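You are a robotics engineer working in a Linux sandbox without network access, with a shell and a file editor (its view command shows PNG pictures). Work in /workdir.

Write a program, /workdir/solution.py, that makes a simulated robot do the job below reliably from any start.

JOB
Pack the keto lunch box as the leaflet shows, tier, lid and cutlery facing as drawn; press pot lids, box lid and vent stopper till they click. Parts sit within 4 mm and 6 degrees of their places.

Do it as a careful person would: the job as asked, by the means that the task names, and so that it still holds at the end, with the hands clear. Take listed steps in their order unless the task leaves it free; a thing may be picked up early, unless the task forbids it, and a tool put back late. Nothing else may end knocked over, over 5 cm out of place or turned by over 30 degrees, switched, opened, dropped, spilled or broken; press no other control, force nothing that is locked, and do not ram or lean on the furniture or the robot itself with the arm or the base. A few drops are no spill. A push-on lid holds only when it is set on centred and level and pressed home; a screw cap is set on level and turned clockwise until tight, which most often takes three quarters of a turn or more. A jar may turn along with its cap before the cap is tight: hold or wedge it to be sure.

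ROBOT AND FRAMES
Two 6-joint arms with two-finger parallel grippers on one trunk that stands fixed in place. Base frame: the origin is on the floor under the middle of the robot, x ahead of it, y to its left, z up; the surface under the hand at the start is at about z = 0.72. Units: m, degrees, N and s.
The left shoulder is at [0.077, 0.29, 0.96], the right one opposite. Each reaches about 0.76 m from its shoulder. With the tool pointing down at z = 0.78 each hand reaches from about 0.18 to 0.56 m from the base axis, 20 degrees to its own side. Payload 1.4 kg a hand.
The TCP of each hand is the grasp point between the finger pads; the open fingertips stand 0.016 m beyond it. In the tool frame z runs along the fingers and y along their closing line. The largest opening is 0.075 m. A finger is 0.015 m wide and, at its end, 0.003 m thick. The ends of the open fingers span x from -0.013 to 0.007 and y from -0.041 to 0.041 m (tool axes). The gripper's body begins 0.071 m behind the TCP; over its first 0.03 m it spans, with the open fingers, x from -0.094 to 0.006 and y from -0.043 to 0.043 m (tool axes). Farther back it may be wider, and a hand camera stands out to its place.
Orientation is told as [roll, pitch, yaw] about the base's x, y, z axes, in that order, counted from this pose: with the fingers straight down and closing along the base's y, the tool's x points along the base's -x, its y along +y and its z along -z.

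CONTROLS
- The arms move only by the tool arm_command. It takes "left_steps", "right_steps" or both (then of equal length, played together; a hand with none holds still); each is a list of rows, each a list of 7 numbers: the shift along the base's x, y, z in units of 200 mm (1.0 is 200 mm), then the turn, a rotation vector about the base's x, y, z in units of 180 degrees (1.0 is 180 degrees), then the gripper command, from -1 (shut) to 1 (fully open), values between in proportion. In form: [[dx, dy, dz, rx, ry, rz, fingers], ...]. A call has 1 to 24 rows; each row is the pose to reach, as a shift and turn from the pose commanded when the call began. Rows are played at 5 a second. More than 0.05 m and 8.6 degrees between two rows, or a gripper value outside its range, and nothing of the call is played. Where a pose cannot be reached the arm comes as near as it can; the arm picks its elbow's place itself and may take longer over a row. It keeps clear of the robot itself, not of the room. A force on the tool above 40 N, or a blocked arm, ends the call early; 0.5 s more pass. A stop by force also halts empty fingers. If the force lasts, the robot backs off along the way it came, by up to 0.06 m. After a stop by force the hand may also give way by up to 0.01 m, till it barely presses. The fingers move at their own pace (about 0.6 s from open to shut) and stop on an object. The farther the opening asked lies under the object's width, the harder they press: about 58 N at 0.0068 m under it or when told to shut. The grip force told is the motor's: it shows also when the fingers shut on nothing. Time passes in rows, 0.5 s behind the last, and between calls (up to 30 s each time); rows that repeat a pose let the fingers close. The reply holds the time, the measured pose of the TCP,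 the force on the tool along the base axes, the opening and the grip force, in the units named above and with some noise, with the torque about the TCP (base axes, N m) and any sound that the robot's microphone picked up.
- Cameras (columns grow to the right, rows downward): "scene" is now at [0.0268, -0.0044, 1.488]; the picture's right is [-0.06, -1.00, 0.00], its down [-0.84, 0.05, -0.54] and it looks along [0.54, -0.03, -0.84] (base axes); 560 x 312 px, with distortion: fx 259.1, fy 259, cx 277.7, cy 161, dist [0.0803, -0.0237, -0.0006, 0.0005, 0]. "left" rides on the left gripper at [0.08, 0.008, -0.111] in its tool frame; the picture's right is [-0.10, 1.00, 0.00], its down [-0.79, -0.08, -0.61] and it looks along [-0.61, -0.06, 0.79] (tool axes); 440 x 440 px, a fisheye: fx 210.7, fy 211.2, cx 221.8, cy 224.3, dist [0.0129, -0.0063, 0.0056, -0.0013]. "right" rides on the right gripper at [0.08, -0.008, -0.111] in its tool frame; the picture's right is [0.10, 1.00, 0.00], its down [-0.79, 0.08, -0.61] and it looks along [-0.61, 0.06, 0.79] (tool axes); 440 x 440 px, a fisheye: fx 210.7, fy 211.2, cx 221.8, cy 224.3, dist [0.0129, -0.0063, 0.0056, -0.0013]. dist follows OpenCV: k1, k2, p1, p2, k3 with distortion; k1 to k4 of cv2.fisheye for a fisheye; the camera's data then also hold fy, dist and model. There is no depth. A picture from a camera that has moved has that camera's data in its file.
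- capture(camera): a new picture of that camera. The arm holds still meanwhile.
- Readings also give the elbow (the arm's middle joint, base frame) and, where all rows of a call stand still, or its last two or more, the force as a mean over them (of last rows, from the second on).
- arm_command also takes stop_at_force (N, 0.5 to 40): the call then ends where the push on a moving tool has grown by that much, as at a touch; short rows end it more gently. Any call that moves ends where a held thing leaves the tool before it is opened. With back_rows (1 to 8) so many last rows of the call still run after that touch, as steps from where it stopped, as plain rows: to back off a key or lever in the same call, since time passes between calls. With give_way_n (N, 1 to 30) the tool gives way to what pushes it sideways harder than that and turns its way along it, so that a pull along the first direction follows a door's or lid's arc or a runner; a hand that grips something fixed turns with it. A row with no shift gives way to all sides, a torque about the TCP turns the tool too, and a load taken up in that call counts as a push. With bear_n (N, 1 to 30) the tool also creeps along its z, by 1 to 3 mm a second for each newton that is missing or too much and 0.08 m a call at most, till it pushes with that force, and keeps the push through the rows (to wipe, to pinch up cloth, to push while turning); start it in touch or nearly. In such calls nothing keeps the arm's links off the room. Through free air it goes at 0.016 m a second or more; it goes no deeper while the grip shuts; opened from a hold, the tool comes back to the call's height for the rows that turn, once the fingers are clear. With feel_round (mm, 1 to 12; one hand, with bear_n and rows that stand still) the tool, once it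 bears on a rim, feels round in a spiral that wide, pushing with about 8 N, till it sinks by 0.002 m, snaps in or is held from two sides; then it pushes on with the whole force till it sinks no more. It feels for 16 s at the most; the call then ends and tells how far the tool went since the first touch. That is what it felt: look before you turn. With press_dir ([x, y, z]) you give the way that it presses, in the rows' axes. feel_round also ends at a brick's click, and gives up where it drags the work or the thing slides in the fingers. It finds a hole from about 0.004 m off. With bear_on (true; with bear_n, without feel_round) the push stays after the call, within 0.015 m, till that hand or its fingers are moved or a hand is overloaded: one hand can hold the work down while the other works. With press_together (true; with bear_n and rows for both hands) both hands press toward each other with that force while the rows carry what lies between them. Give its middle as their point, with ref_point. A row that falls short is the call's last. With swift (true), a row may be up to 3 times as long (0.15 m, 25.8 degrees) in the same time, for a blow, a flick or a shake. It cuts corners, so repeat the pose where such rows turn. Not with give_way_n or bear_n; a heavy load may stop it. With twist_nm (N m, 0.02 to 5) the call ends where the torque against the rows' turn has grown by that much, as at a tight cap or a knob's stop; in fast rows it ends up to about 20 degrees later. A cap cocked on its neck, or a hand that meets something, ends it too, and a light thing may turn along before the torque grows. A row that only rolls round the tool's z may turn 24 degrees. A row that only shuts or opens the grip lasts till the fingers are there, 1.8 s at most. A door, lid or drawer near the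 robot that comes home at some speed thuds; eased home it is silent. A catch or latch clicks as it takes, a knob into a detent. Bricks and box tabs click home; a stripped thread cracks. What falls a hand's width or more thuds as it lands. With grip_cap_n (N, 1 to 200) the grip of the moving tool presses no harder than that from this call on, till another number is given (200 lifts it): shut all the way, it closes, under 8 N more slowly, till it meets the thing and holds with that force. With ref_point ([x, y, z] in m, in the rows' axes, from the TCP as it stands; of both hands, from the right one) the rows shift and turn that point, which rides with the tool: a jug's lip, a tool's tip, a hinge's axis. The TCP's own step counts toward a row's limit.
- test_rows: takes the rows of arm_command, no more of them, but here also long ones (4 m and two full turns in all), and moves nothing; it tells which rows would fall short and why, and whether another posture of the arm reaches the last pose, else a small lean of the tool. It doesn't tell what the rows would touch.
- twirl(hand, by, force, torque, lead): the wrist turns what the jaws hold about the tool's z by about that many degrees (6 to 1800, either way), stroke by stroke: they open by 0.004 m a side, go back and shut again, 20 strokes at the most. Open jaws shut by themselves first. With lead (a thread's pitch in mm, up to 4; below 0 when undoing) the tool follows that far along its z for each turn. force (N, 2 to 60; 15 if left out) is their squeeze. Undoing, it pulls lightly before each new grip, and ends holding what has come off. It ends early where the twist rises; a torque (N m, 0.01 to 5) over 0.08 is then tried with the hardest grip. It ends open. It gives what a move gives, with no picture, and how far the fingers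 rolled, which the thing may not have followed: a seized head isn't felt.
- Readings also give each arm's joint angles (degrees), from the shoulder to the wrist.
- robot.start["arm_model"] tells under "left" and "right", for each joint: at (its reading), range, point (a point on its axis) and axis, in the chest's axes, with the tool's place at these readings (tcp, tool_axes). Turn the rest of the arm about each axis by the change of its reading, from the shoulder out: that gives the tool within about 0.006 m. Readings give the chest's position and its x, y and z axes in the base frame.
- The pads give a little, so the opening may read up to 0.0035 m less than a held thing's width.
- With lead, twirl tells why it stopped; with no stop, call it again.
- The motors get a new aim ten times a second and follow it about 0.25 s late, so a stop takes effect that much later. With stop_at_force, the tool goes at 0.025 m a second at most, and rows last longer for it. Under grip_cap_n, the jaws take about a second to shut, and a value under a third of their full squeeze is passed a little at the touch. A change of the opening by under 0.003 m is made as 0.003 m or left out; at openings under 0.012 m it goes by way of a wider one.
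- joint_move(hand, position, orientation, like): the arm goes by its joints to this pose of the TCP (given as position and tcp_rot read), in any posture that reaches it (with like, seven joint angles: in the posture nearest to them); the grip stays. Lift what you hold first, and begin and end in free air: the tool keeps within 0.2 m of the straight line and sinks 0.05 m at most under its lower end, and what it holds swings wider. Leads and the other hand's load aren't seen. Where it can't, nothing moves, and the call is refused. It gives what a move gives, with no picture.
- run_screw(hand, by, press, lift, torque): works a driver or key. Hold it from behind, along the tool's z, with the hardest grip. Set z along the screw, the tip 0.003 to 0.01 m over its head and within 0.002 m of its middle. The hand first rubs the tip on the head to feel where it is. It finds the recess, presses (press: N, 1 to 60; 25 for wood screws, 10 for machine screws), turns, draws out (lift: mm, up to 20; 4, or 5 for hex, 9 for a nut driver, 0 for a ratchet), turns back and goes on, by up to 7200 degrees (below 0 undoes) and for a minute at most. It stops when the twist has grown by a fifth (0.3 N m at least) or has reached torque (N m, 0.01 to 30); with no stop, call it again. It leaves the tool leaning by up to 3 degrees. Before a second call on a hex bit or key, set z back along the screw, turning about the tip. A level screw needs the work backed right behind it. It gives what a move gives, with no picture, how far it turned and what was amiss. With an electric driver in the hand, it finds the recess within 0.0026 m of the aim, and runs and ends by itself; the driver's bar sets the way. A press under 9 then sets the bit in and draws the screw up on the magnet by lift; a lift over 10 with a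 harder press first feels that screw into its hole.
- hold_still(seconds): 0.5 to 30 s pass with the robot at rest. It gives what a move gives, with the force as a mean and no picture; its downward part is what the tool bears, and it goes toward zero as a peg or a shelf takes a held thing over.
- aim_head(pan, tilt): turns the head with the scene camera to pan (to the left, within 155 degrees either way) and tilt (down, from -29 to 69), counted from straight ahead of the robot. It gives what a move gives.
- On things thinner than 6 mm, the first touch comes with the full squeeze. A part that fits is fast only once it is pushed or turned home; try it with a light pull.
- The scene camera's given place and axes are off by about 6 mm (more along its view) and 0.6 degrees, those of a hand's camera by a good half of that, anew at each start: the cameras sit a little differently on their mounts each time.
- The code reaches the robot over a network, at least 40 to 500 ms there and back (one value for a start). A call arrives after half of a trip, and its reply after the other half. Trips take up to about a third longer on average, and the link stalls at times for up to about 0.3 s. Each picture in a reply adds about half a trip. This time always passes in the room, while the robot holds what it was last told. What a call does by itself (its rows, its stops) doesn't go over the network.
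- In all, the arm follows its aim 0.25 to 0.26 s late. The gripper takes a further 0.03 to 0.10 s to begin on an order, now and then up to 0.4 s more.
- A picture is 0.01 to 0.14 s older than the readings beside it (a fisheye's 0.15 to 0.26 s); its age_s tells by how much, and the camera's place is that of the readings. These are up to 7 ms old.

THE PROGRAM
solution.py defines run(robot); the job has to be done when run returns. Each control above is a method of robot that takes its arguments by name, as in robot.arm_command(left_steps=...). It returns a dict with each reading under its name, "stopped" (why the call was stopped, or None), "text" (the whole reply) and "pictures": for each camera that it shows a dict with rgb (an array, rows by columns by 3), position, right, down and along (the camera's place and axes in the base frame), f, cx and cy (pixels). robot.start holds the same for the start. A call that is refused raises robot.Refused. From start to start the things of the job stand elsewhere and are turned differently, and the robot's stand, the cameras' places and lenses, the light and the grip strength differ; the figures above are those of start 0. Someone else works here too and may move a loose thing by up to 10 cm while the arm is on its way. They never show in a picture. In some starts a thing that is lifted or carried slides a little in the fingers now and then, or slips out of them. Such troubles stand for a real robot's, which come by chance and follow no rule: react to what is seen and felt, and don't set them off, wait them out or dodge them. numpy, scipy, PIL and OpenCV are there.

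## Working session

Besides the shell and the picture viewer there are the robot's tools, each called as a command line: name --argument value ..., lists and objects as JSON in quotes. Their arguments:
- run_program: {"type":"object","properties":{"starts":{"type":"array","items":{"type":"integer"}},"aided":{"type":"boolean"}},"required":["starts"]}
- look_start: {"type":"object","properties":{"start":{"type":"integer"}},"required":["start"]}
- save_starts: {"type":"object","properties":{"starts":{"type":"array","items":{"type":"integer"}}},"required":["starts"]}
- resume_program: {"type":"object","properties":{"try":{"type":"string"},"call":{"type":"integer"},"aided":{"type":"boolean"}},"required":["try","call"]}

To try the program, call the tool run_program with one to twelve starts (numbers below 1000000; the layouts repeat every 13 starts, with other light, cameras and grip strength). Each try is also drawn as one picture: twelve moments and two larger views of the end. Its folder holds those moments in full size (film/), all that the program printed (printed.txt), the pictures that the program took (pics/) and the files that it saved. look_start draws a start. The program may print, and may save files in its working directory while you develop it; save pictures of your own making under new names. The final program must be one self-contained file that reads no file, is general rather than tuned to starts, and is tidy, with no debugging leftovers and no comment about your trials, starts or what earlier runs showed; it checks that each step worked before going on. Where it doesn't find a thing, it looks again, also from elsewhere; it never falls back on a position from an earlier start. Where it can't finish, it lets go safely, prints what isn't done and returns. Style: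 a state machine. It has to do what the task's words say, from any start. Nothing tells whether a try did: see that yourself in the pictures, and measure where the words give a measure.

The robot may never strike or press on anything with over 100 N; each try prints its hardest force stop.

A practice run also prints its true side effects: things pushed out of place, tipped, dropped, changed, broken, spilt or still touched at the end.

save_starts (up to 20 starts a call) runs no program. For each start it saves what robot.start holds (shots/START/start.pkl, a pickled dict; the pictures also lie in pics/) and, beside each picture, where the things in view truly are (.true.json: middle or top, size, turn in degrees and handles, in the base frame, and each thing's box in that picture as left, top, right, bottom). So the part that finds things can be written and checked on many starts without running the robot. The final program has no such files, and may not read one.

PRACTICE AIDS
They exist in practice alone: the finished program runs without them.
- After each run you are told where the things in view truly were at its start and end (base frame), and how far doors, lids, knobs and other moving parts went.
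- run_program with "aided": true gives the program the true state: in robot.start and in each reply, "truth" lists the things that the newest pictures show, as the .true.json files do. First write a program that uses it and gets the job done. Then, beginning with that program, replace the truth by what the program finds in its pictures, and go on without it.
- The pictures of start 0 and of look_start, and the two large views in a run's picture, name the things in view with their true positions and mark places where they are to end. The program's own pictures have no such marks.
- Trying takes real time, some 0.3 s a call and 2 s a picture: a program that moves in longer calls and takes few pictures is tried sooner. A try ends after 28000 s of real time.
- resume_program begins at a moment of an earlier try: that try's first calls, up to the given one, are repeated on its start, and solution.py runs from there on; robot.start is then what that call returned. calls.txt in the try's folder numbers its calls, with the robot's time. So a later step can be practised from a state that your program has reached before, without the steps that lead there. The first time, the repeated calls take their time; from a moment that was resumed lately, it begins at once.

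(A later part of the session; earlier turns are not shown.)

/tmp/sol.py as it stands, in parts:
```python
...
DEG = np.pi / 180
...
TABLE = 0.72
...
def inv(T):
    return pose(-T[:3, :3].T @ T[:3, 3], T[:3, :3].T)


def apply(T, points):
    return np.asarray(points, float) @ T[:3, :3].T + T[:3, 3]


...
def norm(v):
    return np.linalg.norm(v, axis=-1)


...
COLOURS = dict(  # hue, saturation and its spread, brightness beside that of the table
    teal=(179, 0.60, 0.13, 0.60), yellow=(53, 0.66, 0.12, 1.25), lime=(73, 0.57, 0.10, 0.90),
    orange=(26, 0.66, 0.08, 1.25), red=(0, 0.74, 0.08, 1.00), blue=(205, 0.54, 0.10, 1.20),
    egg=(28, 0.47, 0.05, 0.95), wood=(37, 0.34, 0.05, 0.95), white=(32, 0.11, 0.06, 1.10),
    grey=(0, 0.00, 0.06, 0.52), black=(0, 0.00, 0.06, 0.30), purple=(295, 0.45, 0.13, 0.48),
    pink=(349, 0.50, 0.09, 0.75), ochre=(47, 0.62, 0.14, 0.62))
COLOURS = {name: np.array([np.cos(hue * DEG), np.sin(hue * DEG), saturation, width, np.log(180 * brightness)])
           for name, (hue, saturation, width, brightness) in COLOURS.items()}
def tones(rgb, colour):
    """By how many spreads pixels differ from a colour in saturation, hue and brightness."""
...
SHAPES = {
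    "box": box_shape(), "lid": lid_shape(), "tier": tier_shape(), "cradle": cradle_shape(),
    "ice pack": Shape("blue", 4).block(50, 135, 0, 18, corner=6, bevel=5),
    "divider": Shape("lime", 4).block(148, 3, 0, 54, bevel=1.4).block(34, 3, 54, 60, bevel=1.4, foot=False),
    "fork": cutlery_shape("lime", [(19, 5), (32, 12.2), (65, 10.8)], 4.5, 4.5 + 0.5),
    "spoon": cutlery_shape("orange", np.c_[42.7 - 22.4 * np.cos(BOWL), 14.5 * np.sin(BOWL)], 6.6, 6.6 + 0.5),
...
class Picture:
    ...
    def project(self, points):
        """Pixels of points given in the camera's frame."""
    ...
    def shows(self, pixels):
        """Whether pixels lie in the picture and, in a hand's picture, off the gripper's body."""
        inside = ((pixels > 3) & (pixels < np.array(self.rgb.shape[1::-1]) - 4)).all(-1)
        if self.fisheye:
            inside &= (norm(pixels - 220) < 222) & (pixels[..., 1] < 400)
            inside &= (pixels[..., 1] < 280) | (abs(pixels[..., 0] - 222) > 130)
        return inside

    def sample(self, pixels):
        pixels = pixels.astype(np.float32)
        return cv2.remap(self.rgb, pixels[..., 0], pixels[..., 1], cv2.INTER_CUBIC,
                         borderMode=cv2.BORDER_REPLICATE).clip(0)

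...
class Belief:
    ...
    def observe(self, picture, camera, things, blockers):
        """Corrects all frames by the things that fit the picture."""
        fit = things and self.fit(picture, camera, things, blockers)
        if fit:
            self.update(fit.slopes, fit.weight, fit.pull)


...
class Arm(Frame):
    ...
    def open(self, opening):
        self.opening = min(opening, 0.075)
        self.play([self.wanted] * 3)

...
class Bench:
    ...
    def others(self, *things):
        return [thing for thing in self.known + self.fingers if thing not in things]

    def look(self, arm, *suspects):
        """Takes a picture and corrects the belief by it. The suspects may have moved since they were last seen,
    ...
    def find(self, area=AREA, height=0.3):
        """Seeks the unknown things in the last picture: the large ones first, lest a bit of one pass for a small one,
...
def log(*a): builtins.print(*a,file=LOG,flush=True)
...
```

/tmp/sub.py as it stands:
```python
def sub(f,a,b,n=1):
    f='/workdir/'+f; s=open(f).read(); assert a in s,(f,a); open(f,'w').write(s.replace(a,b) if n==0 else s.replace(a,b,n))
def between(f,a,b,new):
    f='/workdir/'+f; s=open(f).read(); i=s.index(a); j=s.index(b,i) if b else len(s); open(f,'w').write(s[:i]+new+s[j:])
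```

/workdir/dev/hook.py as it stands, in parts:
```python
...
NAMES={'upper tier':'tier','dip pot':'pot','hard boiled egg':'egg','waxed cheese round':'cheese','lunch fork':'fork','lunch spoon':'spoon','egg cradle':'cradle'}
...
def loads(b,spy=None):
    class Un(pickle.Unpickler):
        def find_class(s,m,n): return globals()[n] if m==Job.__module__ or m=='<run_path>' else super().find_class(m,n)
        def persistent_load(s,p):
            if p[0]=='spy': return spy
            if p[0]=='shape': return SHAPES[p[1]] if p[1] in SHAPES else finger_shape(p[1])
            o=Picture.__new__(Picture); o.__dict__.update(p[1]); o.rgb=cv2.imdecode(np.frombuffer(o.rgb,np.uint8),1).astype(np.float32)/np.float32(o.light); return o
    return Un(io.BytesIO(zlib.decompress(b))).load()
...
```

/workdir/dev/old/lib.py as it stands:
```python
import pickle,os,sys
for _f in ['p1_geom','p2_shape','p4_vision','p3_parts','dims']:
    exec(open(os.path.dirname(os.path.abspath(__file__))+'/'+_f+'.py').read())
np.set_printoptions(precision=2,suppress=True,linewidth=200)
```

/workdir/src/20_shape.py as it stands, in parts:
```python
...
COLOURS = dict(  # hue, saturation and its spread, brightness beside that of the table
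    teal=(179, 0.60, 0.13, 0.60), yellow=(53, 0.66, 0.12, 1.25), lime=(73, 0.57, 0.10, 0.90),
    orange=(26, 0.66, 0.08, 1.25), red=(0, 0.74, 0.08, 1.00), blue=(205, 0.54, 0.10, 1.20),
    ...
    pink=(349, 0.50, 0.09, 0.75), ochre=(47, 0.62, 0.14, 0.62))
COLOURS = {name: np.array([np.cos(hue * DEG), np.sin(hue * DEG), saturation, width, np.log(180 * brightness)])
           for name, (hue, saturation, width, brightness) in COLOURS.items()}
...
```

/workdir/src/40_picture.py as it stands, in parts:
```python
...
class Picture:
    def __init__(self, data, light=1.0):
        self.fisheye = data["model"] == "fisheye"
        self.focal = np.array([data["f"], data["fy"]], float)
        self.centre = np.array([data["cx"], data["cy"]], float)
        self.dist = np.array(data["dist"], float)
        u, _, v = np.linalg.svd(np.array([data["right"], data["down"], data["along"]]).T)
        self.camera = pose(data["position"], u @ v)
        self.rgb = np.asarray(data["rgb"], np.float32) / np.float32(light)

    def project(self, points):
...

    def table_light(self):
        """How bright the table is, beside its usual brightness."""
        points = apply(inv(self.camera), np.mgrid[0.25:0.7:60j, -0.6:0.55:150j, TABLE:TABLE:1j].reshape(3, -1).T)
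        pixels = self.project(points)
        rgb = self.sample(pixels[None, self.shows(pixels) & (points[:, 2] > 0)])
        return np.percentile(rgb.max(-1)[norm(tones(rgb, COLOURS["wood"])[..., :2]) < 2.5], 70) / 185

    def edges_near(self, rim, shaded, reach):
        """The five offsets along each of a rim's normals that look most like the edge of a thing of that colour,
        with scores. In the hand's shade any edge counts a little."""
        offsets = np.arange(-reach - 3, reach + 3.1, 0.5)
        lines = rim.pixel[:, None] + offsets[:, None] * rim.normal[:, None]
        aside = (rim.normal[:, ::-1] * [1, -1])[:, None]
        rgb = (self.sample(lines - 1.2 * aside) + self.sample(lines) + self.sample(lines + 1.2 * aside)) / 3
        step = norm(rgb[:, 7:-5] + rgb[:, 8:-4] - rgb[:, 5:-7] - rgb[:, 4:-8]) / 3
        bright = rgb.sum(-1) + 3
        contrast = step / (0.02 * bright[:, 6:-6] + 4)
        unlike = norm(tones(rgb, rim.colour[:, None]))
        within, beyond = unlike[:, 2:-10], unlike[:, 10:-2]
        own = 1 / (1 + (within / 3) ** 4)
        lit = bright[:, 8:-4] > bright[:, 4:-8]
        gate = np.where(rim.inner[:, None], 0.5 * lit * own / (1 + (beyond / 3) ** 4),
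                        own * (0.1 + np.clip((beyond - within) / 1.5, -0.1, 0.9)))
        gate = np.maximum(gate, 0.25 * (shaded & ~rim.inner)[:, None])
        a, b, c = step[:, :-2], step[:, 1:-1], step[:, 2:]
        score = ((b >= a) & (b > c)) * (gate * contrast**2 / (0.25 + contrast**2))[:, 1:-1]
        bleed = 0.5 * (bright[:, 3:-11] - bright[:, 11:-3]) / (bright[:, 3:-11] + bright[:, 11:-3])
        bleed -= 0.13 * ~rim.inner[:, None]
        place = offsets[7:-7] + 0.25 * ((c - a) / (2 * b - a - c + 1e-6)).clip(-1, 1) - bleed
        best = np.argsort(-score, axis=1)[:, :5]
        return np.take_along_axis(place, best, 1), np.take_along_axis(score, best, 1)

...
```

```bash
cd /workdir && cat dev/hook.py dev/lib.py dev/mk.py dev/build.sh; cat /tmp/sub.py; ls /tmp/*.pkl; ls runs | tail -20; df -h /workdir | tail -1
```

```text
import os, pickle, time, traceback, builtins
np.set_printoptions(precision=1,suppress=True,linewidth=200)
NAMES={'upper tier':'tier','dip pot':'pot','hard boiled egg':'egg','waxed cheese round':'cheese','lunch fork':'fork','lunch spoon':'spoon','egg cradle':'cradle'}
LOG=None if globals().get('OFFLINE') else open('log.txt','w')
def log(*a): builtins.print(*a,file=LOG,flush=True)
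def show(d): return f'{d[:3]*1e3}{d[3:]/DEG}'
Job.done=property(lambda J:next((i for i,s in enumerate(J.steps) if not s.done),21))
class Spy:
    def __init__(s,r): s.r=r; s.start=r.start; s.Refused=r.Refused; s.n=0; s.truth=r.start.get('truth'); s.t=0; s.data=[]; s.tape=[]
    def __getattr__(s,name):
        def call(**k):
            rep=getattr(s.r,name)(**k); s.n+=1; s.truth=rep.get('truth') or s.truth; s.t=rep.get('t',s.t)
            if OPT.get('tape'): s.tape.append((name,k,rep))
            if name in('arm_command','joint_move'):
                extra=[l for l in rep['text'].split('\n') if l.strip() and not l.startswith(('t:','left_','right_','chest ','head pan','left joints','right joints','truth'))]; s.F=rep['right_force']
                o={a:b for a,b in k.items() if 'steps' not in a}; h='left' if 'left_steps' in k or k.get('hand')=='left' else 'right'
                if extra or o: log(f'    #{s.n}',o,extra,'w',rep[h+'_gripper_width'],'g',rep[h+'_finger_force'],'F',rep[h+'_force'])
                if OPT.get('trace'):
                    c=s.r.capture(camera='right'); s.n+=1
                    log('   trace',s.n,len(k.get('right_steps',[])),rep['right_position'],rep['right_tcp_rot'],rep['right_gripper_width'],rep['right_force'],[(u['name'][:3],u['centre'],u['tilt']) for u in c['truth'] if u['centre'][0]<.4 and 'egg' in u['name']])
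            return rep
        return call
FITS=[]
_fit=Belief.fit
def fit_(self,picture,*a,**k):
    f=_fit(self,picture,*a,**k)
    if f:
        key=tuple(id(t) for t in a[1]); FITS[:]=[x for x in FITS if x[0]!=key]; FITS.append((key,f))
    return f
Belief.fit=fit_
_look=Bench.look
def look_(self,arm,*sus,**k):
    del FITS[:]; before=[t.local for t in sus]; cam0=arm.pose if arm else np.eye(4)
    _look(self,arm,*sus,**k); spy=self.robot; J=spy.job
    im=cv2.resize((self.picture.rgb*1.25)[...,::-1].clip(0,255).astype(np.uint8),None,fx=1.5,fy=1.5,interpolation=cv2.INTER_CUBIC)
    for p,f in FITS:
        for q,w in zip(f.rim.pixel,f.share): cv2.circle(im,tuple(int(v) for v in ((q+.5)*1.5-.5)*16),10,(0,255,0) if w>.5 else (0,0,255),-1,cv2.LINE_AA,4)
    cv2.putText(im,f'{spy.n} {spy.state}',(5,18),0,.6,(255,255,255)); cv2.imwrite(f'o{spy.n:04d}.jpg',im[:500])
    msg=f'  look #{spy.n} cam{(arm.position-cam0[:3,3])*1e3 if arm else ""}'
    for t,b in zip(sus,before):
        msg+=f' | {t.name} {t.shown} {t.match:.2f} d{show(untwist(inv(b)@t.local))}'
    if J.thing is not None and J.thing.known and spy.truth:
        c=apply(J.thing.pose,Z*J.thing.shape.high[2]/2); tr=[t for t in spy.truth if NAMES.get(t['name'],t['name'])==J.thing.name]
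        if tr:
            t=min(tr,key=lambda t:norm(c-t['centre'])); msg+=f" | err{(c-t['centre'])*1e3} tilt {tilt_of(J.thing.pose):.1f}/{t['tilt']}"
    if J.thing is not None and J.place is not None and spy.state not in('approach','pick','seek','survey'): msg+=' | off'+show(untwist(inv(J.goal)@J.thing.pose))+f' lift {J.thing.lift(J.setting(J.goal))*1e3:.1f} Fz {J.arm.reply[J.arm.side+"_force"][2]} w {J.arm.width*1e3:.1f}'
    log(msg)
Bench.look=look_
_ease=Arm.glide
def glide_(self,goal,*a,**k):
    _ease(self,goal,*a,**k); log(f'    glide #{self.robot.n} miss',show(self.miss(goal)),'bias',show(self.bias),'F',self.reply[self.side+'_force'])
Arm.glide=glide_
for _n in('press','rub'):
    def _w(n,f):
        def g(self,goal,*a): f(self,goal,*a); log(f'    {n} #{self.robot.n} {a[0]} N miss',show(self.miss(goal)),'F',self.reply[self.side+'_force'])
        return g
    setattr(Arm,_n,_w(_n,getattr(Arm,_n)))
def report(J,spy):
    for t in J.bench.things:
        c=apply(t.pose,Z*t.shape.high[2]/2); tr=[u for u in (spy.start.get('truth') or []) if NAMES.get(u['name'],u['name'])==t.name]
        log('   ',t.name,t.known,c*1e3,f'{yaw_of(t.pose):.1f}',(c-min(tr,key=lambda u:norm(c-u['centre']))['centre'])*1e3 if tr else '')
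import io,zlib,base64,sys,types
class Pk(pickle.Pickler):
    def persistent_id(s,o):
        if isinstance(o,Spy): return ('spy',)
        if isinstance(o,Shape): return ('shape',next((n for n,v in SHAPES.items() if v is o),int(np.sign(o.middle[1]))))
        if isinstance(o,Picture): return ('pic',{**o.__dict__,'rgb':cv2.imencode('.png',(o.rgb*o.light).round().astype(np.uint8))[1].tobytes()})
def dumps(o): f=io.BytesIO(); Pk(f).dump(o); return zlib.compress(f.getvalue(),1)
def loads(b,spy=None):
    class Un(pickle.Unpickler):
        def find_class(s,m,n): return globals()[n] if m==Job.__module__ or m=='<run_path>' else super().find_class(m,n)
        def persistent_load(s,p):
            if p[0]=='spy': return spy
            if p[0]=='shape': return SHAPES[p[1]] if p[1] in SHAPES else finger_shape(p[1])
            o=Picture.__new__(Picture); o.__dict__.update(p[1]); o.rgb=cv2.imdecode(np.frombuffer(o.rgb,np.uint8),1).astype(np.float32)/np.float32(o.light); return o
    return Un(io.BytesIO(zlib.decompress(b))).load()
_pi=Picture.__init__
def pi_(s,d,light=1.0): _pi(s,d,light); s.light=light
Picture.__init__=pi_
_cap=Bench.capture
def cap_(self,arm=None):
    _cap(self,arm)
    if OPT.get('dump'): open(f'l{self.robot.n:04d}.pkl','wb').write(dumps((self.robot.job,self.robot.state,self.robot.truth)))
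Bench.capture=cap_
def run(robot):
    m=types.ModuleType(Job.__module__); m.__dict__.update(globals()); sys.modules[Job.__module__]=m
    spy=Spy(robot); t0=time.time()
    if 'resume' in OPT:
        J,name=loads(base64.b64decode(OPT['resume']),spy); spy.job=J; spy.n=OPT['call']; state=getattr(J,OPT.get('state',name))
        for a,b in zip(J.steps,leaflet()): a.place,a.entry,a.tip=b.place,b.entry,b.tip
        J.only=OPT.get('only',getattr(J,'only',None))
    else:
        J=spy.job=Job(spy); state=J.survey
        J.only=OPT.get('sets',{}).get(tuple(robot.start['left_position']))
    try:
        while state:
            spy.state=state.__name__
            if spy.state=='next_step':
                for i,s_ in enumerate(J.steps):
                    if J.only and i not in J.only: s_.done=True; s_.placings=3
            if spy.state=='finish' and OPT.get('skip') and J.done<21 and J.done and not J.held and J.stops<=12:
                k=J.done; log('SKIPPED',k); builtins.print('SKIPPED',k)
                for i,s_ in enumerate(J.steps):
                    if i==k or (s_.base is not None and (s_.base==k or J.steps[s_.base].base==k)): s_.done=True; s_.placings=3
                state=J.next_step; continue
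            if spy.state in('next_step','align','press','lower'):
                open(f's{spy.n:04d}.pkl','wb').write(dumps((J,spy.state)))
                if J.done>=OPT.get('stop',99): break
            log(f'{spy.state} {J.done} {J.thing.name if J.thing else ""} #{spy.n} t={spy.t:.0f} real={time.time()-t0:.0f}')
            state=J.advance(state)
            if spy.state=='survey': report(J,spy)
            if spy.state=='check': log('  errors',' '.join(f'{i}:{error(s_):.2f}' for i,s_ in enumerate(J.steps) if s_.thing and s_.base is not None and s_.thing.parent and (s_ is J.step or s_.name in SLIDING)))
            if spy.state=='check' and spy.truth:
                for t in spy.truth:
                    if NAMES.get(t['name'],t['name'])==J.thing.name and norm(np.array(t['centre'])-J.thing.position)<.08: log('  truth',t['centre'],t['foot_top_z'],t['yaw'],t['tilt'])
            if spy.state=='plan' and J.grasp is not None:
                T=J.thing.pose@J.grasp; U=J.goal@J.grasp
                log('  grasp',J.arm.side,'lean %.0f'%np.degrees(np.arcsin(-T[2,0])),'yaw %.0f -> %.0f'%(wrap(yaw_of(T)+180),wrap(yaw_of(U)+180)),T[:3,3]*1e3,U[:3,3]*1e3)
    except Exception as e:
        log(traceback.format_exc()); builtins.print('CRASH',repr(e))
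    builtins.print('done',J.done,'real %.0f'%(time.time()-t0))
import pickle,os,sys,glob,time,json
for _f in sorted(glob.glob(os.environ.get('SRC','/workdir/src')+'/[0-8]*.py')): exec(compile(open(_f).read(),_f,'exec'))
np.set_printoptions(precision=2,suppress=True,linewidth=200)
def draw(pic,rim,s=2):
    im=cv2.resize(pic.rgb[...,::-1].clip(0,255).astype(np.uint8),None,fx=s,fy=s,interpolation=cv2.INTER_CUBIC)
    for p,w in zip(rim.pixel,getattr(rim,'share',np.ones(len(rim.pixel)))): cv2.circle(im,tuple(int(v) for v in ((p+.5)*s-.5)*16),12,(0,255,0) if w>.5 else (0,0,255),-1,cv2.LINE_AA,4)
    return im
def montage(ims,n,name='a'):
    ims=list(ims)+[ims[0]*0]*(-len(ims)%n); cv2.imwrite(f'/workdir/v/{name}.png',np.vstack([np.hstack(ims[i:i+n]) for i in range(0,len(ims),n)]))
NAMES={'upper tier':'tier','dip pot':'pot','hard boiled egg':'egg','waxed cheese round':'cheese','lunch fork':'fork','lunch spoon':'spoon','egg cradle':'cradle'}
def truth_list(things):
    return [(NAMES.get(t['name'],t['name']),pose([*t['centre'][:2],t['foot_top_z'][0]],yaw=t['yaw'])) for t in things]
def true_world(i):
    O=[]
    for f in sorted(glob.glob(f'/workdir/shots/{i%13}/pics/*.true.json')):
        for n,T in truth_list(json.load(open(f))['things']):
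            if not any(n==m and norm(T[:3,3]-U[:3,3])<.01 for m,U in O): O.append((n,T))
    d=dict(O); R=d['cradle']@pose([-.474,.28,0]); Tt=d['tier']
    return O+[('box',pose([.6053,-.0498,.72],yaw=-90)),('lid',Tt@pose([0,.1886,0])),('pot lid',R@pose([.6365,-.394,0])),('pot lid',R@pose([.6365,-.47,0])),('stopper',pose([.4645,-.1403,.728])),
      ('right tray',R@pose([.5543,-.4,-.008])),('middle tray',pose([.435,-.0506,.72])),('left tray',Tt@pose([0,.094,-.008]))]
def load_pics(d):
    out=[]
    for f in sorted(glob.glob(f'/workdir/runs/{d}/pics/*.png'),key=lambda f:(int(os.path.basename(f).split('_')[0]),f)):
        if not os.path.exists(f[:-3]+'json'): continue
        j=json.load(open(f[:-3]+'json')); j['rgb']=cv2.imread(f)[...,::-1]; b=os.path.basename(f)[:-4].split('_'); j['call']=int(b[0]); j['cam']=b[1]; out.append(j)
    return out
def start_of(i):
    class Rb: start=pickle.load(open(f'/workdir/shots/{i}/start.pkl','rb'))
    return Rb
def replay(run,i,extra=None):
    """EKF over a recorded tour; gives views with per-picture refitted poses of the things in the camera's frame"""
    B=Belief(); arms={h:Arm(B,start_of(i),h) for h in('left','right')}; things=[]
    for a in arms.values(): a.limits[2,0]=0.05
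    for n,T in true_world(i):
        if 'tray' in n: continue
        t=Thing(B,n,SHAPES[n]); s=spread(3,.3,.1,1) if n in('box','lid','pot lid','stopper') else spread(.4,.3,.1,.3)
        if n=='divider': s=np.array([.001,.002,.0003,.06,.002,.01])
        t.put(None,T,s); things.append(t)
    views=[]; pics=load_pics(run); light={}
    for p in pics:
        if p['cam']=='scene': continue
        light.setdefault(p['cam'],Picture(p).table_light())
    for p in pics:
        if p['cam']=='scene': continue
        a=arms[p['cam']]; pic=Picture(p,light[p['cam']]); T=pic.camera@inv(a.mount)
        e=a.errors.copy(); a.errors=e*0; q=a.posture(T); a.errors=e
        if q is None: q=a.inverse(T,a.joints)[0]
        a.wanted=q; a.arrive(T,q)
        before=a.camera.pose
        B.observe(pic,a.camera,things+a.fingers)
        views.append(dict(p=p,pic=pic,cam=p['cam'],call=p['call'],C=a.camera.pose,tool=a.pose,rim=B.rim,jump=untwist(inv(before)@a.camera.pose),
                          seen={k:(t.shown,round(t.match,2)) for k,t in enumerate(things) if t.shown>=10},rel=[inv(a.camera.pose)@t.pose for t in things]))
    return B,arms,things,views
def ortho(v,k,area,z,s=6,axes=(0,1,2)):
    T=v['rel'][k]; x=np.arange(area[0],area[1],1/s); y=np.arange(area[3],area[2],-1/s)
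    P=np.zeros((len(y),len(x),3)); P[...,axes[0]]=x; P[...,axes[1]]=y[:,None]; P[...,axes[2]]=z
    Q=apply(T,P*MM); px=v['pic'].project(Q); im=v['pic'].sample(px); ok=v['pic'].shows(px)&(Q[...,2]>0)
    return im*ok[...,None]
def grid(im,area,s=6,step=10,gain=1.0):
    im=np.ascontiguousarray((im*gain)[...,::-1].clip(0,255).astype(np.uint8)); o=im.copy()
    for x in range(int(np.ceil(area[0]/step))*step,int(area[1])+1,step):
        u=int((x-area[0])*s); cv2.line(o,(u,0),(u,im.shape[0]),(255,255,255),1); cv2.putText(im,str(x),(u+2,10),0,.35,(0,255,255))
    for y in range(int(np.ceil(area[2]/step))*step,int(area[3])+1,step):
        u=int((area[3]-y)*s); cv2.line(o,(0,u),(im.shape[1],u),(255,255,255),1); cv2.putText(im,str(y),(2,u-2),0,.35,(0,255,255))
    return cv2.addWeighted(im,.85,o,.15,0)
def load_views():
    V=pickle.load(open('/workdir/dev/views.pkl','rb'))
    for v in V: v['pic']=Picture(v['p'],v['light'])
    return V
def best_views(V,name,point,n,normal=Z,minmatch=.6,hide=True):
    R=[]
    for v in V:
        for k,nm in enumerate(v['names']):
            if nm!=name or v['match'][k]<minmatch: continue
            Q=apply(v['rel'][k],np.array(point)*MM); eye=inv(v['rel'][k])[:3,3]
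            if not v['pic'].shows(v['pic'].project(Q)) or Q[2]<0: continue
            if hide and any(SHAPES[m].hides(inv(T)[:3,3],apply(inv(T),Q[None]),-.001)[0] for m,T in zip(v['names'],v['rel'])): continue
            R.append((dot(unit(eye-np.array(point)*MM),normal)/norm(Q)**2,v,k))
    R.sort(key=lambda r:-r[0]); return [(v,k) for _,v,k in R[:n]]
class Tape:
    class Refused(Exception): pass
    def __init__(s,run): s.start,s.tape=pickle.load(open(f'/workdir/runs/{run}/tape.pkl','rb')); s.n=0
    def __getattr__(s,name):
        def call(**k):
            while s.tape[s.n][0]!=name:
                if name=='arm_command': return s.last
                s.n+=1
            s.n+=1; r=s.tape[s.n-1][2]
            if name=='arm_command': s.last=r
            return r
        return call
OFFLINE=True; OPT={}
_h=open('/workdir/dev/hook.py').read(); exec(_h[_h.index('import io,zlib'):_h.index('_cap=Bench')])
class Spy: pass
def look_at(run,call): return loads(open(glob.glob(f'/workdir/runs/{run}*')[0]+f'/l{call:04d}.pkl','rb').read())
# mk.py [key=value ...]  sets={start:[steps]}  resume=run:call
import sys,pickle,base64,glob,os
O={}
for a in sys.argv[1:]:
    k,v=a.split('=',1)
    if k=='sets': O[k]={tuple(pickle.load(open(f'/workdir/shots/{s}/start.pkl','rb'))['left_position']):l for s,l in eval(v).items()}
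    elif k=='resume':
        r,c=v.split(':'); O[k]=base64.b64encode(open(glob.glob(f'/workdir/runs/{r}*')[0]+f'/s{int(c):04d}.pkl','rb').read()).decode(); O['call']=int(c)
    else: O[k]=eval(v)
open('/workdir/dev/opt.py','w').write('OPT='+repr(O)+'\n'); os.system('/workdir/dev/build.sh hook.py opt.py')
#!/bin/bash
# build.sh [extra dev files]
cd /workdir
for f in ${SRC:-src}/[0-9]*.py; do cat $f; echo; echo; done > /tmp/sol.py
for f in "$@"; do cat dev/$f; echo; done >> /tmp/sol.py
python3 - <<'P'
s=open('/tmp/sol.py').read().rstrip()+'\n'
compile(s,'s','exec'); open('/workdir/solution.py','w').write(s)
P
def sub(f,a,b,n=1):
    f='/workdir/'+f; s=open(f).read(); assert a in s,(f,a); open(f,'w').write(s.replace(a,b) if n==0 else s.replace(a,b,n))
def between(f,a,b,new):
    f='/workdir/'+f; s=open(f).read(); i=s.index(a); j=s.index(b,i) if b else len(s); open(f,'w').write(s[:i]+new+s[j:])
/tmp/cols.pkl
/tmp/new.pkl
/tmp/old.pkl
021_start14
021_start17
021_start18
021_start19
021_start21
021_start22
021_start25
022_start21
023_start26
023_start27
023_start28
023_start29
023_start30
023_start31
023_start32
023_start33
023_start34
023_start35
023_start36
023_start37
/dev/vda        252G  7.9G   74G  10% /
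```

```bash
cd /workdir && cat dev/t32.py dev/t33.py dev/ck.py dev/sm.py dev/lg.sh dev/reg.py dev/reg2.py dev/reg3.py
```

```text
from lib import *
# inside colours of things per start (right camera), and wood colour from the start picture
OUT={}
for d in sorted(glob.glob('/workdir/runs/023*')+glob.glob('/workdir/runs/021*')):
    run=os.path.basename(d); calls=sorted(int(f[-8:-4]) for f in glob.glob(d+'/l[0-9]*.pkl'))
    C={}
    for c in calls[3::4]:
        J,state,truth=look_at(run,c); b=J.bench
        if b.camera is not b.arms['right'].camera: continue
        T=b.known; rim=b.picture.outlines([x.shape for x in T+b.fingers],[inv(b.camera.pose)@x.pose for x in T+b.fingers],range(len(T)))
        rgb=b.picture.sample((rim.pixel-2.2*rim.normal)[None])[0]
        for i,t in enumerate(T):
            k=(rim.owner==i)&rim.outline&(rim.colour==t.shape.colour).all(1)&(norm(rim.point)<.3)
            if k.sum()>20: C.setdefault(t.name,[]).append(rgb[k])
    OUT[run]=dict(C={k:np.vstack(v) for k,v in C.items()},light=b.light)
pickle.dump(OUT,open('/tmp/cols.pkl','wb'))
from lib import *
O=pickle.load(open('/tmp/cols.pkl','rb'))
def load(f):
    j=json.load(open(f[:-3]+'json')); j['rgb']=cv2.imread(f)[...,::-1]; return j
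R=[]
for r,o in O.items():
    s=r+' '
    row=[]
    for cam in('right','left','scene'):
        p=Picture(load(f'/workdir/runs/{r}/pics/000_{cam}.png'))
        points = apply(inv(p.camera), np.mgrid[0.25:0.7:60j, -0.6:0.55:150j, TABLE:TABLE:1j].reshape(3, -1).T)
        px=p.project(points); rgb=p.sample(px[None,p.shows(px)&(points[:,2]>0)])[0]
        k=(norm(tones(rgb,COLOURS['wood'])[...,:2])<3.5)&(rgb.max(1)>90)&(rgb.max(1)<245); w=np.median(np.log(rgb[k][:,[0,2]]/rgb[k][:,1:2]),0)
        s+=f' {cam} {k.sum():4d} {(rgb.max(1)>245).sum():4d} {w}'; row+=list(w)
    for n in('pot','almond cup','box'):
        c=o['C'].get(n); 
        if c is None: row+=[np.nan]*2; continue
        c=c[c.max(1)*o['light']['right']<250]+1; w=np.median(np.log(c[:,[0,2]]/c[:,1:2]),0); s+=f' {n[:3]} {w}'; row+=list(w)
    print(s); R.append(row)
R=np.array(R); print(np.nanmean(R,0),np.nanstd(R,0)); print(np.nanstd(R[:,6:]-np.tile(R[:,:2],3),0))
# ck.py RUN [limit] : checks with believed offsets and error against truth (less the run's median)
import sys,glob,re,numpy as np
np.set_printoptions(precision=1,suppress=True)
lim=float(sys.argv[2]) if len(sys.argv)>2 else .7
V=lambda s:np.array(s.split(),float)
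ALL={}
for d in sorted(glob.glob(f'/workdir/runs/{sys.argv[1]}*')):
    R=[];last=None
    for l in open(d+'/log.txt'):
        m=re.match(r'(\w+) (\d+) (.*?) ?#(\d+)',l)
        if m: st=m
        elif l.startswith('  look'): last=l
        elif l.startswith('  errors') and 'err[' in last:
            e=re.search(r'[ ]%s:(\S+)'%st[2],l)
            if not e: continue
            m=re.search(r'#(\d+).*err\[(.*?)\] tilt (\S+)/(\S+) \| off\[(.*?)\]\[(.*?)\]',last)
            R.append((int(st[2]),st[3],int(m[1]),float(e[1]),V(m[2]),m[3],m[4],V(m[5]),V(m[6])))
    if not R: continue
    for r in R:
        med=np.median([q[4] for q in R if abs(q[0]-r[0])<=4],0)*[1,1,0]
        ALL.setdefault(r[1],[]).append(np.r_[r[4]-med,r[7],float(r[5]),float(r[6])])
        if (r[3]>lim or int(r[6])>=3 or np.linalg.norm((r[4]-med)[:2])>2.5) and r[1] not in sys.argv[3:]: print(d[-2:],r[0],r[1],'#%d'%r[2],r[3],'err',r[4]-med,'tilt',r[5],'/',r[6],'off',r[7],r[8])
for k,v in ALL.items(): v=np.array(v); print('%-14s'%k,len(v),'mean',v.mean(0),'sd',v.std(0))
# sm.py RUN... : one line per placing
import sys,glob,re
for r in sys.argv[1:]:
  for d in sorted(glob.glob(f'/workdir/runs/{r}*')):
    out=[]; cur=''
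    for l in open(d+'/log.txt'):
        m=re.match(r'(\w+) (\d+) (.*?) ?#(\d+)',l)
        if m:
            s=m[1]
            if s=='next_step':
                if cur: out.append(cur)
                cur=f'{m[2]}#{m[4]}:'
            else: cur+={'plan':'','approach':'a','pick':'p','carry':'c','align':'A','lower':'L','press':'P','release':'r','check':'k','seek':'S','recover':'!','lost':'?','withdraw':'w','survey':'','retry':'^'}.get(s,' '+s)
        elif 'rub #' in l: cur+='~'
        elif 'heard' in l: cur+='('+re.search(r"heard: ([^'\"]*)",l)[1]+')'
        elif 'Traceback' in l: cur+='CRASH'
    print(d.split('/')[-1],' '.join(o.replace('apcALrk','.') for o in out+[cur]))
#!/bin/bash
# lg.sh RUN fromcall tocall [g]
f=$(ls -d /workdir/runs/$1*|head -1)/log.txt
python3 - "$f" $2 $3 $4 <<'P'
import sys,re
n=0
for l in open(sys.argv[1]):
    m=re.search(r'#(\d+)',l); n=int(m.group(1)) if m else n
    if not int(sys.argv[2])<=n<=int(sys.argv[3]): continue
    if len(sys.argv)<5 and ('glide' in l or "'grip_cap_n'" in l and "[]" in l): continue
    if re.match(r'    [a-z ]+ True',l): continue
    l=re.sub(r' real=\d+','',l); l=re.sub(r'\[ +','[',l); l=re.sub(r' +',' ',l); l=re.sub(r'-?0\. ','0 ',l); l=re.sub(r'-?0\.\]','0]',l); l=l.replace(' ]',']').replace('d[0 0 0][0 0 0]','d0')
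    print(l.rstrip()[:260])
P
from lib import *
# reg.py out stride runs... : scatter of free fits of things that stand still
import collections
R=collections.defaultdict(list); t0=time.time()
for r in sys.argv[3:]:
  run,lo,hi=(r.split(':')+[0,9999])[:3]
  for f in sorted(glob.glob(f'/workdir/runs/{run}/l*.pkl'))[::int(sys.argv[2])]:
    c=int(f[-8:-4])
    if not int(lo)<=c<=int(hi): continue
    J,state,truth=look_at(run,c); b=J.bench
    if state in('survey','seek') or b.camera is b.head: continue
    T=[t for t in b.known if t is not J.thing]
    b.belief.observe(b.picture,b.camera,T,b.others(*T))
    for k,t in enumerate(b.things):
        if not t.known or norm(t.position-b.camera.position)>.3: continue
        V=t.freedom if t.held else t.variance(2,.01,.01,1)
        t.loosen(V); fit=b.belief.fit(b.picture,b.camera,[t],b.others(t)); 
        if t.shown>=25:
            d=np.zeros(6)
            if fit and t.seen: d=b.belief.gain(fit.slopes,fit.weight)[t.index]@fit.pull
            L=t.local@twist(d); ctx='held' if t.held else 'packed' if t.packed else 'loose' if t is not J.thing else state
            R[t.name,ctx].append((run,k,c,t.match,t.seen,(apply(L,t.shape.middle)-apply(t.local,t.shape.middle))*1e3,d[3:]/DEG))
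        t.loosen(-V)
pickle.dump(dict(R),open(sys.argv[1],'wb')); print(time.time()-t0)
import pickle,sys,numpy as np
D=[pickle.load(open(f,'rb')) for f in sys.argv[1:]]
for k in sorted(D[0]):
    if k[1] not in('held','packed','loose') or len(D[0][k])<6: continue
    s='%-14s %-7s'%k
    for d in D:
        v=d.get(k,[]); m=np.array([x[3] for x in v]); ok=[x for x in v if x[4]]
        e=np.array([np.linalg.norm(x[5]) for x in ok]); a=np.array([np.linalg.norm(x[6]) for x in ok])
        s+=' | n%3d seen%3.0f%% m%.2f/%.2f e%.2f/%.1f a%.1f'%(len(v),100*len(ok)/len(v),np.median(m),np.percentile(m,10),np.sqrt((e**2).mean()),e.max(),np.sqrt((a**2).mean()))
    print(s)
import pickle,sys,numpy as np
np.set_printoptions(precision=1,suppress=True)
D=pickle.load(open(sys.argv[1],'rb'))
for a in sys.argv[3:]:
    v=sorted(D[tuple(a.split(':'))],key=lambda x:-np.linalg.norm(x[5]))[:int(sys.argv[2])]
    print(a,' ; '.join(f'{x[0][:3]}_{x[0][9:]}:{x[2]} m{x[3]:.2f} {x[5]}{x[6]}' for x in v))
```

```bash
cd /workdir && cp -r src /tmp/src_bak6 && cd dev && cat > t34.py <<'E'
from lib import *
O=pickle.load(open('/tmp/cols.pkl','rb'))
def load(f):
    j=json.load(open(f[:-3]+'json')); j['rgb']=cv2.imread(f)[...,::-1]; return j
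def cast(p):
    points = apply(inv(p.camera), np.mgrid[0.25:0.7:60j, -0.6:0.55:150j, TABLE:TABLE:1j].reshape(3, -1).T)
    px=p.project(points); rgb=p.sample(px[None,p.shows(px)&(points[:,2]>0)])[0]+1
    c=np.ones(3)
    for w in(3.5,2.5):
        k=(norm(tones(rgb/c,COLOURS['wood'])[...,:2])<w)&(rgb.max(1)<245)&(rgb.max(1)>.6*np.percentile(rgb.max(1),80))
        c=np.median(rgb[k]/rgb[k][:,1:2],0)/np.exp([.15,0,-.285])
    k=norm(tones(rgb/c,COLOURS['wood'])[...,:2])<2.5
    return c*np.percentile((rgb/c)[k].max(1),70)/185,k.sum(),(rgb.max(1)>250).mean()
S={}
for r,o in O.items():
    p=Picture(load(f'/workdir/runs/{r}/pics/000_right.png')); L,n,sat=cast(p)
    print(r,L,n,'%.2f'%sat,'%.2f'%o['light']['right'],cast(Picture(load(f'/workdir/runs/{r}/pics/000_left.png')))[0],cast(Picture(load(f'/workdir/runs/{r}/pics/000_scene.png')))[0])
    for name,c in o['C'].items():
        raw=c*o['light']['right']; c=np.minimum(raw/L,255/L.max())
        top=c.max(1)+8; u=(c[:,0]-(c[:,1]+c[:,2])/2)/top; v=.866*(c[:,1]-c[:,2])/top
        S.setdefault(name,[]).append((np.median(u),np.median(v),np.median(np.log(top)),*np.percentile(np.log(top),[15,85]),*np.percentile(np.hypot(u,v),[15,85])))
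inv_={tuple(v):k for k,v in COLOURS.items()}
for name,s in S.items():
    s=np.array(s); h=np.unwrap(np.arctan2(s[:,1],s[:,0]))/DEG; sat=np.hypot(s[:,0],s[:,1]); c=SHAPES[name].colour
    print('%-14s n%2d hue %6.1f +-%4.1f sat %.2f +-%.2f (%.2f..%.2f) bright %.2f (%.2f..%.2f) +-%.2f | now %s hue %.0f sat %.2f w %.2f b %.2f'%(name,len(s),h.mean()%360,h.std(),sat.mean(),sat.std(),s[:,5].mean(),s[:,6].mean(),np.exp(s[:,2].mean())/180,np.exp(s[:,3].mean())/180,np.exp(s[:,4].mean())/180,s[:,2].std(),inv_[tuple(c)],np.arctan2(c[1],c[0])/DEG%360,c[2],c[3],np.exp(c[4])/180))
E
timeout 500 python3 t34.py
```

```text
021_start13 [1.29 1.26 1.25] 1975 0.05 1.29 [1.14 1.15 1.2 ] [1.03 0.98 0.96]
021_start14 [1.22 1.23 1.26] 2089 0.01 1.21 [1.38 1.3  1.26] [1.11 1.08 1.05]
021_start17 [1.19 1.14 1.12] 3171 0.00 1.18 [1.03 1.08 1.12] [1.13 1.08 1.08]
021_start18 [1.21 1.22 1.24] 2166 0.03 1.21 [1.08 1.07 1.08] [1.07 1.03 0.99]
021_start19 [1.07 1.12 1.18] 2068 0.00 1.06 [1.12 1.13 1.12] [0.79 0.77 0.77]
021_start21 [1.04 1.02 0.99] 1791 0.00 1.03 [1.   0.99 0.97] [0.85 0.82 0.81]
021_start22 [1.21 1.17 1.15] 1789 0.03 1.20 [1.21 1.17 1.14] [1.09 1.07 1.05]
021_start25 [0.98 0.99 0.99] 2445 0.00 0.98 [1.11 1.07 1.05] [1.09 1.07 1.07]
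023_start26 [1.21 1.15 1.09] 1981 0.01 1.20 [1.22 1.18 1.13] [1.18 1.09 1.06]
023_start27 [1.13 1.28 1.35] 2036 0.01 1.06 [1.29 1.34 1.33] [1.25 1.24 1.2 ]
023_start28 [1.04 1.05 1.07] 2596 0.00 1.03 [1.   0.99 0.96] [1.19 1.17 1.14]
023_start29 [1.2  1.21 1.18] 1937 0.01 1.19 [1.2  1.25 1.26] [1.2  1.17 1.13]
023_start30 [1.16 1.09 1.05] 3153 0.01 1.15 [1.07 1.07 1.06] [1.09 1.12 1.14]
023_start31 [1.3  1.27 1.28] 2774 0.11 1.30 [1.09 1.06 1.06] [1.11 1.07 1.07]
023_start32 [1.08 1.11 1.21] 2380 0.00 1.05 [1.13 1.14 1.24] [1.04 1.05 1.12]
023_start33 [1.26 1.36 1.49] 2521 0.12 0.94 [1.2  1.23 1.3 ] [1.12 1.11 1.18]
023_start34 [1.38 1.43 1.47] 1818 0.24 1.36 [1.33 1.33 1.32] [1.36 1.32 1.28]
023_start35 [1.21 1.18 1.15] 2365 0.02 1.20 [1.1  1.11 1.09] [1.07 1.06 1.05]
023_start36 [1.08 1.15 1.19] 2245 0.00 1.06 [1.16 1.15 1.15] [1.07 1.09 1.08]
023_start37 [1.14 1.2  1.21] 1965 0.01 1.14 [1.09 1.11 1.08] [1.11 1.08 1.04]
ice pack       n20 hue  207.0 +- 1.7 sat 0.51 +-0.02 (0.41..0.57) bright 0.53 (0.30..0.87) +-0.17 | now blue hue 205 sat 0.54 w 0.10 b 1.20
box            n20 hue  177.2 +- 2.6 sat 0.37 +-0.03 (0.15..0.54) bright 0.55 (0.37..0.72) +-0.12 | now teal hue 179 sat 0.60 w 0.13 b 0.60
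egg            n19 hue   29.3 +- 0.9 sat 0.44 +-0.02 (0.39..0.50) bright 0.61 (0.35..0.91) +-0.15 | now egg hue 28 sat 0.47 w 0.05 b 0.95
cheese         n20 hue    0.3 +- 0.5 sat 0.65 +-0.03 (0.43..0.73) bright 0.55 (0.31..0.84) +-0.16 | now red hue 0 sat 0.74 w 0.08 b 1.00
almond cup     n18 hue  283.2 +- 4.2 sat 0.31 +-0.03 (0.24..0.43) bright 0.33 (0.20..0.52) +-0.27 | now purple hue 295 sat 0.45 w 0.13 b 0.48
divider        n20 hue   72.3 +- 2.1 sat 0.53 +-0.04 (0.38..0.61) bright 0.64 (0.38..0.88) +-0.17 | now lime hue 73 sat 0.57 w 0.10 b 0.90
cradle         n20 hue   49.1 +- 0.9 sat 0.60 +-0.02 (0.45..0.68) bright 0.81 (0.44..1.05) +-0.09 | now yellow hue 53 sat 0.66 w 0.12 b 1.25
spoon          n20 hue   25.5 +- 1.5 sat 0.65 +-0.03 (0.59..0.70) bright 1.09 (0.81..1.16) +-0.07 | now orange hue 26 sat 0.66 w 0.08 b 1.25
pot            n20 hue   45.5 +- 4.6 sat 0.09 +-0.02 (0.06..0.25) bright 0.69 (0.35..1.05) +-0.11 | now white hue 32 sat 0.11 w 0.06 b 1.10
stopper        n20 hue   51.4 +- 2.1 sat 0.66 +-0.02 (0.60..0.71) bright 1.07 (0.64..1.17) +-0.06 | now yellow hue 53 sat 0.66 w 0.12 b 1.25
olive cup      n19 hue  350.1 +- 1.8 sat 0.40 +-0.02 (0.34..0.48) bright 0.52 (0.25..0.74) +-0.24 | now pink hue 349 sat 0.50 w 0.09 b 0.75
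pot lid        n20 hue   24.0 +- 0.8 sat 0.65 +-0.02 (0.58..0.70) bright 0.87 (0.45..1.10) +-0.13 | now orange hue 26 sat 0.66 w 0.08 b 1.25
blueberry cup  n16 hue   45.5 +- 0.9 sat 0.58 +-0.02 (0.45..0.69) bright 0.52 (0.27..0.77) +-0.11 | now ochre hue 47 sat 0.62 w 0.14 b 0.62
fork           n17 hue   71.5 +- 1.7 sat 0.56 +-0.01 (0.49..0.61) bright 0.92 (0.56..1.03) +-0.06 | now lime hue 73 sat 0.57 w 0.10 b 0.90
tier           n12 hue   49.2 +-13.1 sat 0.08 +-0.03 (0.06..0.35) bright 0.89 (0.67..1.09) +-0.14 | now white hue 32 sat 0.11 w 0.06 b 1.10
lid            n11 hue  180.4 +- 1.4 sat 0.48 +-0.03 (0.35..0.54) bright 0.68 (0.55..0.77) +-0.05 | now teal hue 179 sat 0.60 w 0.13 b 0.60
```

```bash
cd /workdir && python3 - <<'E'
exec(open('/tmp/sub.py').read())
sub('src/40_picture.py','''        self.rgb = np.asarray(data["rgb"], np.float32) / np.float32(light)
''','''        self.rgb = np.minimum(data["rgb"] / np.float32(light), np.float32(255 / np.max(light)))
''')
between('src/40_picture.py','    def table_light(self):','    def edges_near','''    def table_light(self):
        """How bright the table is in red, green and blue, beside its usual look."""
        points = apply(inv(self.camera), np.mgrid[0.25:0.7:60j, -0.6:0.55:150j, TABLE:TABLE:1j].reshape(3, -1).T)
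        pixels = self.project(points)
        rgb = self.sample(pixels[None, self.shows(pixels) & (points[:, 2] > 0)])[0] + 1
        bright, cast = rgb.max(1), np.ones(3)
        clear = (bright > 0.6 * np.percentile(bright, 80)) & (bright < 245)
        for limit in 4, 3, 2.5:
            wood = norm(tones(rgb / cast, COLOURS["wood"])[:, :2]) < limit
            cast = np.median((rgb / rgb[:, 1:2])[wood & clear], 0) / [1.16, 1, 0.75]
        return cast * np.percentile((rgb / cast)[wood].max(1), 70) / 185

''')
between('src/20_shape.py','    teal=(179','COLOURS = {name','''    teal=(179, 0.55, 0.13, 0.60), yellow=(51, 0.65, 0.11, 1.15), lime=(72, 0.56, 0.10, 0.88),
    orange=(25, 0.66, 0.08, 1.18), red=(0, 0.71, 0.08, 0.90), blue=(207, 0.53, 0.09, 1.00),
    egg=(29, 0.46, 0.05, 0.88), wood=(37, 0.34, 0.05, 0.95), white=(44, 0.10, 0.06, 1.05),
    black=(0, 0.00, 0.06, 0.30), purple=(284, 0.34, 0.10, 0.44), pink=(350, 0.44, 0.09, 0.68),
    ochre=(46, 0.60, 0.13, 0.60))
''')
sub('dev/hook.py',"(o.rgb*o.light).round().astype(np.uint8)","o.raw")
sub('dev/hook.py',"return ('pic',{**o.__dict__,","return ('pic',{**o.__dict__,'raw':None,")
sub('dev/hook.py',"o.rgb=cv2.imdecode(np.frombuffer(o.rgb,np.uint8),1).astype(np.float32)/np.float32(o.light); return o","o.raw=cv2.imdecode(np.frombuffer(o.rgb,np.uint8),1); o.rgb=np.minimum(o.raw/np.float32(o.light),np.float32(255/np.max(o.light))); return o")
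sub('dev/hook.py',"s.light=light","s.light=light; s.raw=np.asarray(d['rgb'],np.uint8)")
sub('dev/lib.py',"def look_at(run,call): return loads(open(glob.glob(f'/workdir/runs/{run}*')[0]+f'/l{call:04d}.pkl','rb').read())",'''_L={}
def look_at(run,call):
    d=glob.glob(f'/workdir/runs/{run}*')[0]; r=loads(open(d+f'/l{call:04d}.pkl','rb').read()); b=r[0].bench
    cam=next((s for s,a in b.arms.items() if a.camera is b.camera),'scene')
    if (d,cam) not in _L and os.path.exists(f'{d}/pics/000_{cam}.png'):
        j=json.load(open(f'{d}/pics/000_{cam}.json')); j['rgb']=cv2.imread(f'{d}/pics/000_{cam}.png')[...,::-1]; _L[d,cam]=Picture(j).table_light()
    if (d,cam) in _L: p=b.picture; p.light=_L[d,cam]; p.rgb=np.minimum(p.raw/np.float32(p.light),np.float32(255/np.max(p.light)))
    return r''')
E
grep -n '"grey"' src/*.py; cd dev; cat > t35.py <<'E'
from lib import *
# re-find things from scratch in survey dumps
t0=time.time()
for d in sorted(glob.glob('/workdir/runs/023*'))[int(sys.argv[1])::2]:
    run=os.path.basename(d); calls=sorted(int(f[-8:-4]) for f in glob.glob(d+'/l[0-9]*.pkl'))[:7]
    found={}; bad=[]
    for c in calls:
        J,state,truth=look_at(run,c); b=J.bench
        if state!='survey' or b.camera is b.head: continue
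        T=b.known; b.belief.observe(b.picture,b.camera,T,b.others(*T))
        for t in b.things: t.known&=not t.shape.small
        b.find()
        for t in b.known:
            if t.shape.small:
                cc=apply(t.pose,Z*t.shape.high[2]/2); tr=[u for u in truth if NAMES.get(u['name'],u['name'])==t.name]
                e=min([norm(cc-u['centre']) for u in tr],default=0)
                found[t.name]=found.get(t.name,0)+1
                if e>.02: bad.append((c,t.name,cc.round(2)))
    print(run,sum(found.values()),{k[:5]:v for k,v in sorted(found.items())},bad,flush=True)
print(time.time()-t0)
E
(timeout 550 python3 t35.py 0 > /tmp/a0 2>&1 & timeout 550 python3 t35.py 1 > /tmp/a1 2>&1; wait); cat /tmp/a0 /tmp/a1
```

```text
023_start26 28 {'almon': 1, 'blueb': 1, 'chees': 4, 'egg': 6, 'fork': 3, 'olive': 1, 'pot': 4, 'pot l': 4, 'spoon': 2, 'stopp': 2} []
023_start28 28 {'almon': 1, 'blueb': 1, 'chees': 4, 'egg': 6, 'fork': 3, 'olive': 1, 'pot': 4, 'pot l': 4, 'spoon': 2, 'stopp': 2} [(13, 'fork', array([0.38, 0.01, 0.74]))]
023_start30 30 {'almon': 1, 'blueb': 2, 'chees': 5, 'egg': 6, 'fork': 3, 'olive': 1, 'pot': 4, 'pot l': 4, 'spoon': 2, 'stopp': 2} [(13, 'fork', array([0.38, 0.  , 0.74]))]
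023_start32 32 {'almon': 1, 'blueb': 3, 'chees': 5, 'egg': 6, 'fork': 3, 'olive': 1, 'pot': 5, 'pot l': 4, 'spoon': 2, 'stopp': 2} [(13, 'fork', array([0.39, 0.  , 0.74])), (15, 'blueberry cup', array([ 0.4 , -0.22,  0.74])), (15, 'pot', array([0.54, 0.11, 0.75]))]
023_start34 30 {'almon': 1, 'blueb': 2, 'chees': 6, 'egg': 6, 'fork': 2, 'olive': 1, 'pot': 4, 'pot l': 4, 'spoon': 2, 'stopp': 2} []
023_start36 27 {'almon': 1, 'blueb': 1, 'chees': 3, 'egg': 6, 'fork': 3, 'olive': 1, 'pot': 4, 'pot l': 4, 'spoon': 2, 'stopp': 2} [(13, 'fork', array([ 0.39, -0.  ,  0.74]))]
75.07986855506897
023_start27 31 {'almon': 1, 'blueb': 1, 'chees': 4, 'egg': 6, 'fork': 3, 'olive': 1, 'pot': 6, 'pot l': 4, 'spoon': 2, 'stopp': 3} [(6, 'pot', array([0.46, 0.32, 0.75])), (13, 'fork', array([0.39, 0.01, 0.74])), (15, 'pot', array([0.42, 0.04, 0.75])), (15, 'pot', array([ 0.57, -0.2 ,  0.75]))]
023_start29 28 {'almon': 1, 'blueb': 1, 'chees': 4, 'egg': 6, 'fork': 3, 'olive': 1, 'pot': 4, 'pot l': 4, 'spoon': 2, 'stopp': 2} [(13, 'fork', array([0.39, 0.01, 0.74]))]
023_start31 28 {'almon': 1, 'blueb': 1, 'chees': 3, 'egg': 6, 'fork': 3, 'olive': 1, 'pot': 5, 'pot l': 4, 'spoon': 2, 'stopp': 2} [(13, 'fork', array([0.39, 0.  , 0.74])), (15, 'pot', array([0.54, 0.11, 0.75]))]
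023_start33 30 {'almon': 1, 'blueb': 2, 'chees': 4, 'egg': 6, 'fork': 3, 'olive': 1, 'pot': 5, 'pot l': 4, 'spoon': 2, 'stopp': 2} [(13, 'fork', array([0.38, 0.  , 0.74])), (15, 'pot', array([0.42, 0.04, 0.75]))]
023_start35 30 {'almon': 1, 'blueb': 2, 'chees': 5, 'egg': 6, 'fork': 3, 'olive': 1, 'pot': 4, 'pot l': 4, 'spoon': 2, 'stopp': 2} [(13, 'fork', array([0.39, 0.01, 0.74]))]
023_start37 27 {'almon': 1, 'blueb': 1, 'chees': 3, 'egg': 6, 'fork': 3, 'olive': 1, 'pot': 4, 'pot l': 4, 'spoon': 2, 'stopp': 2} [(13, 'fork', array([0.39, 0.  , 0.74]))]
76.54629945755005
```

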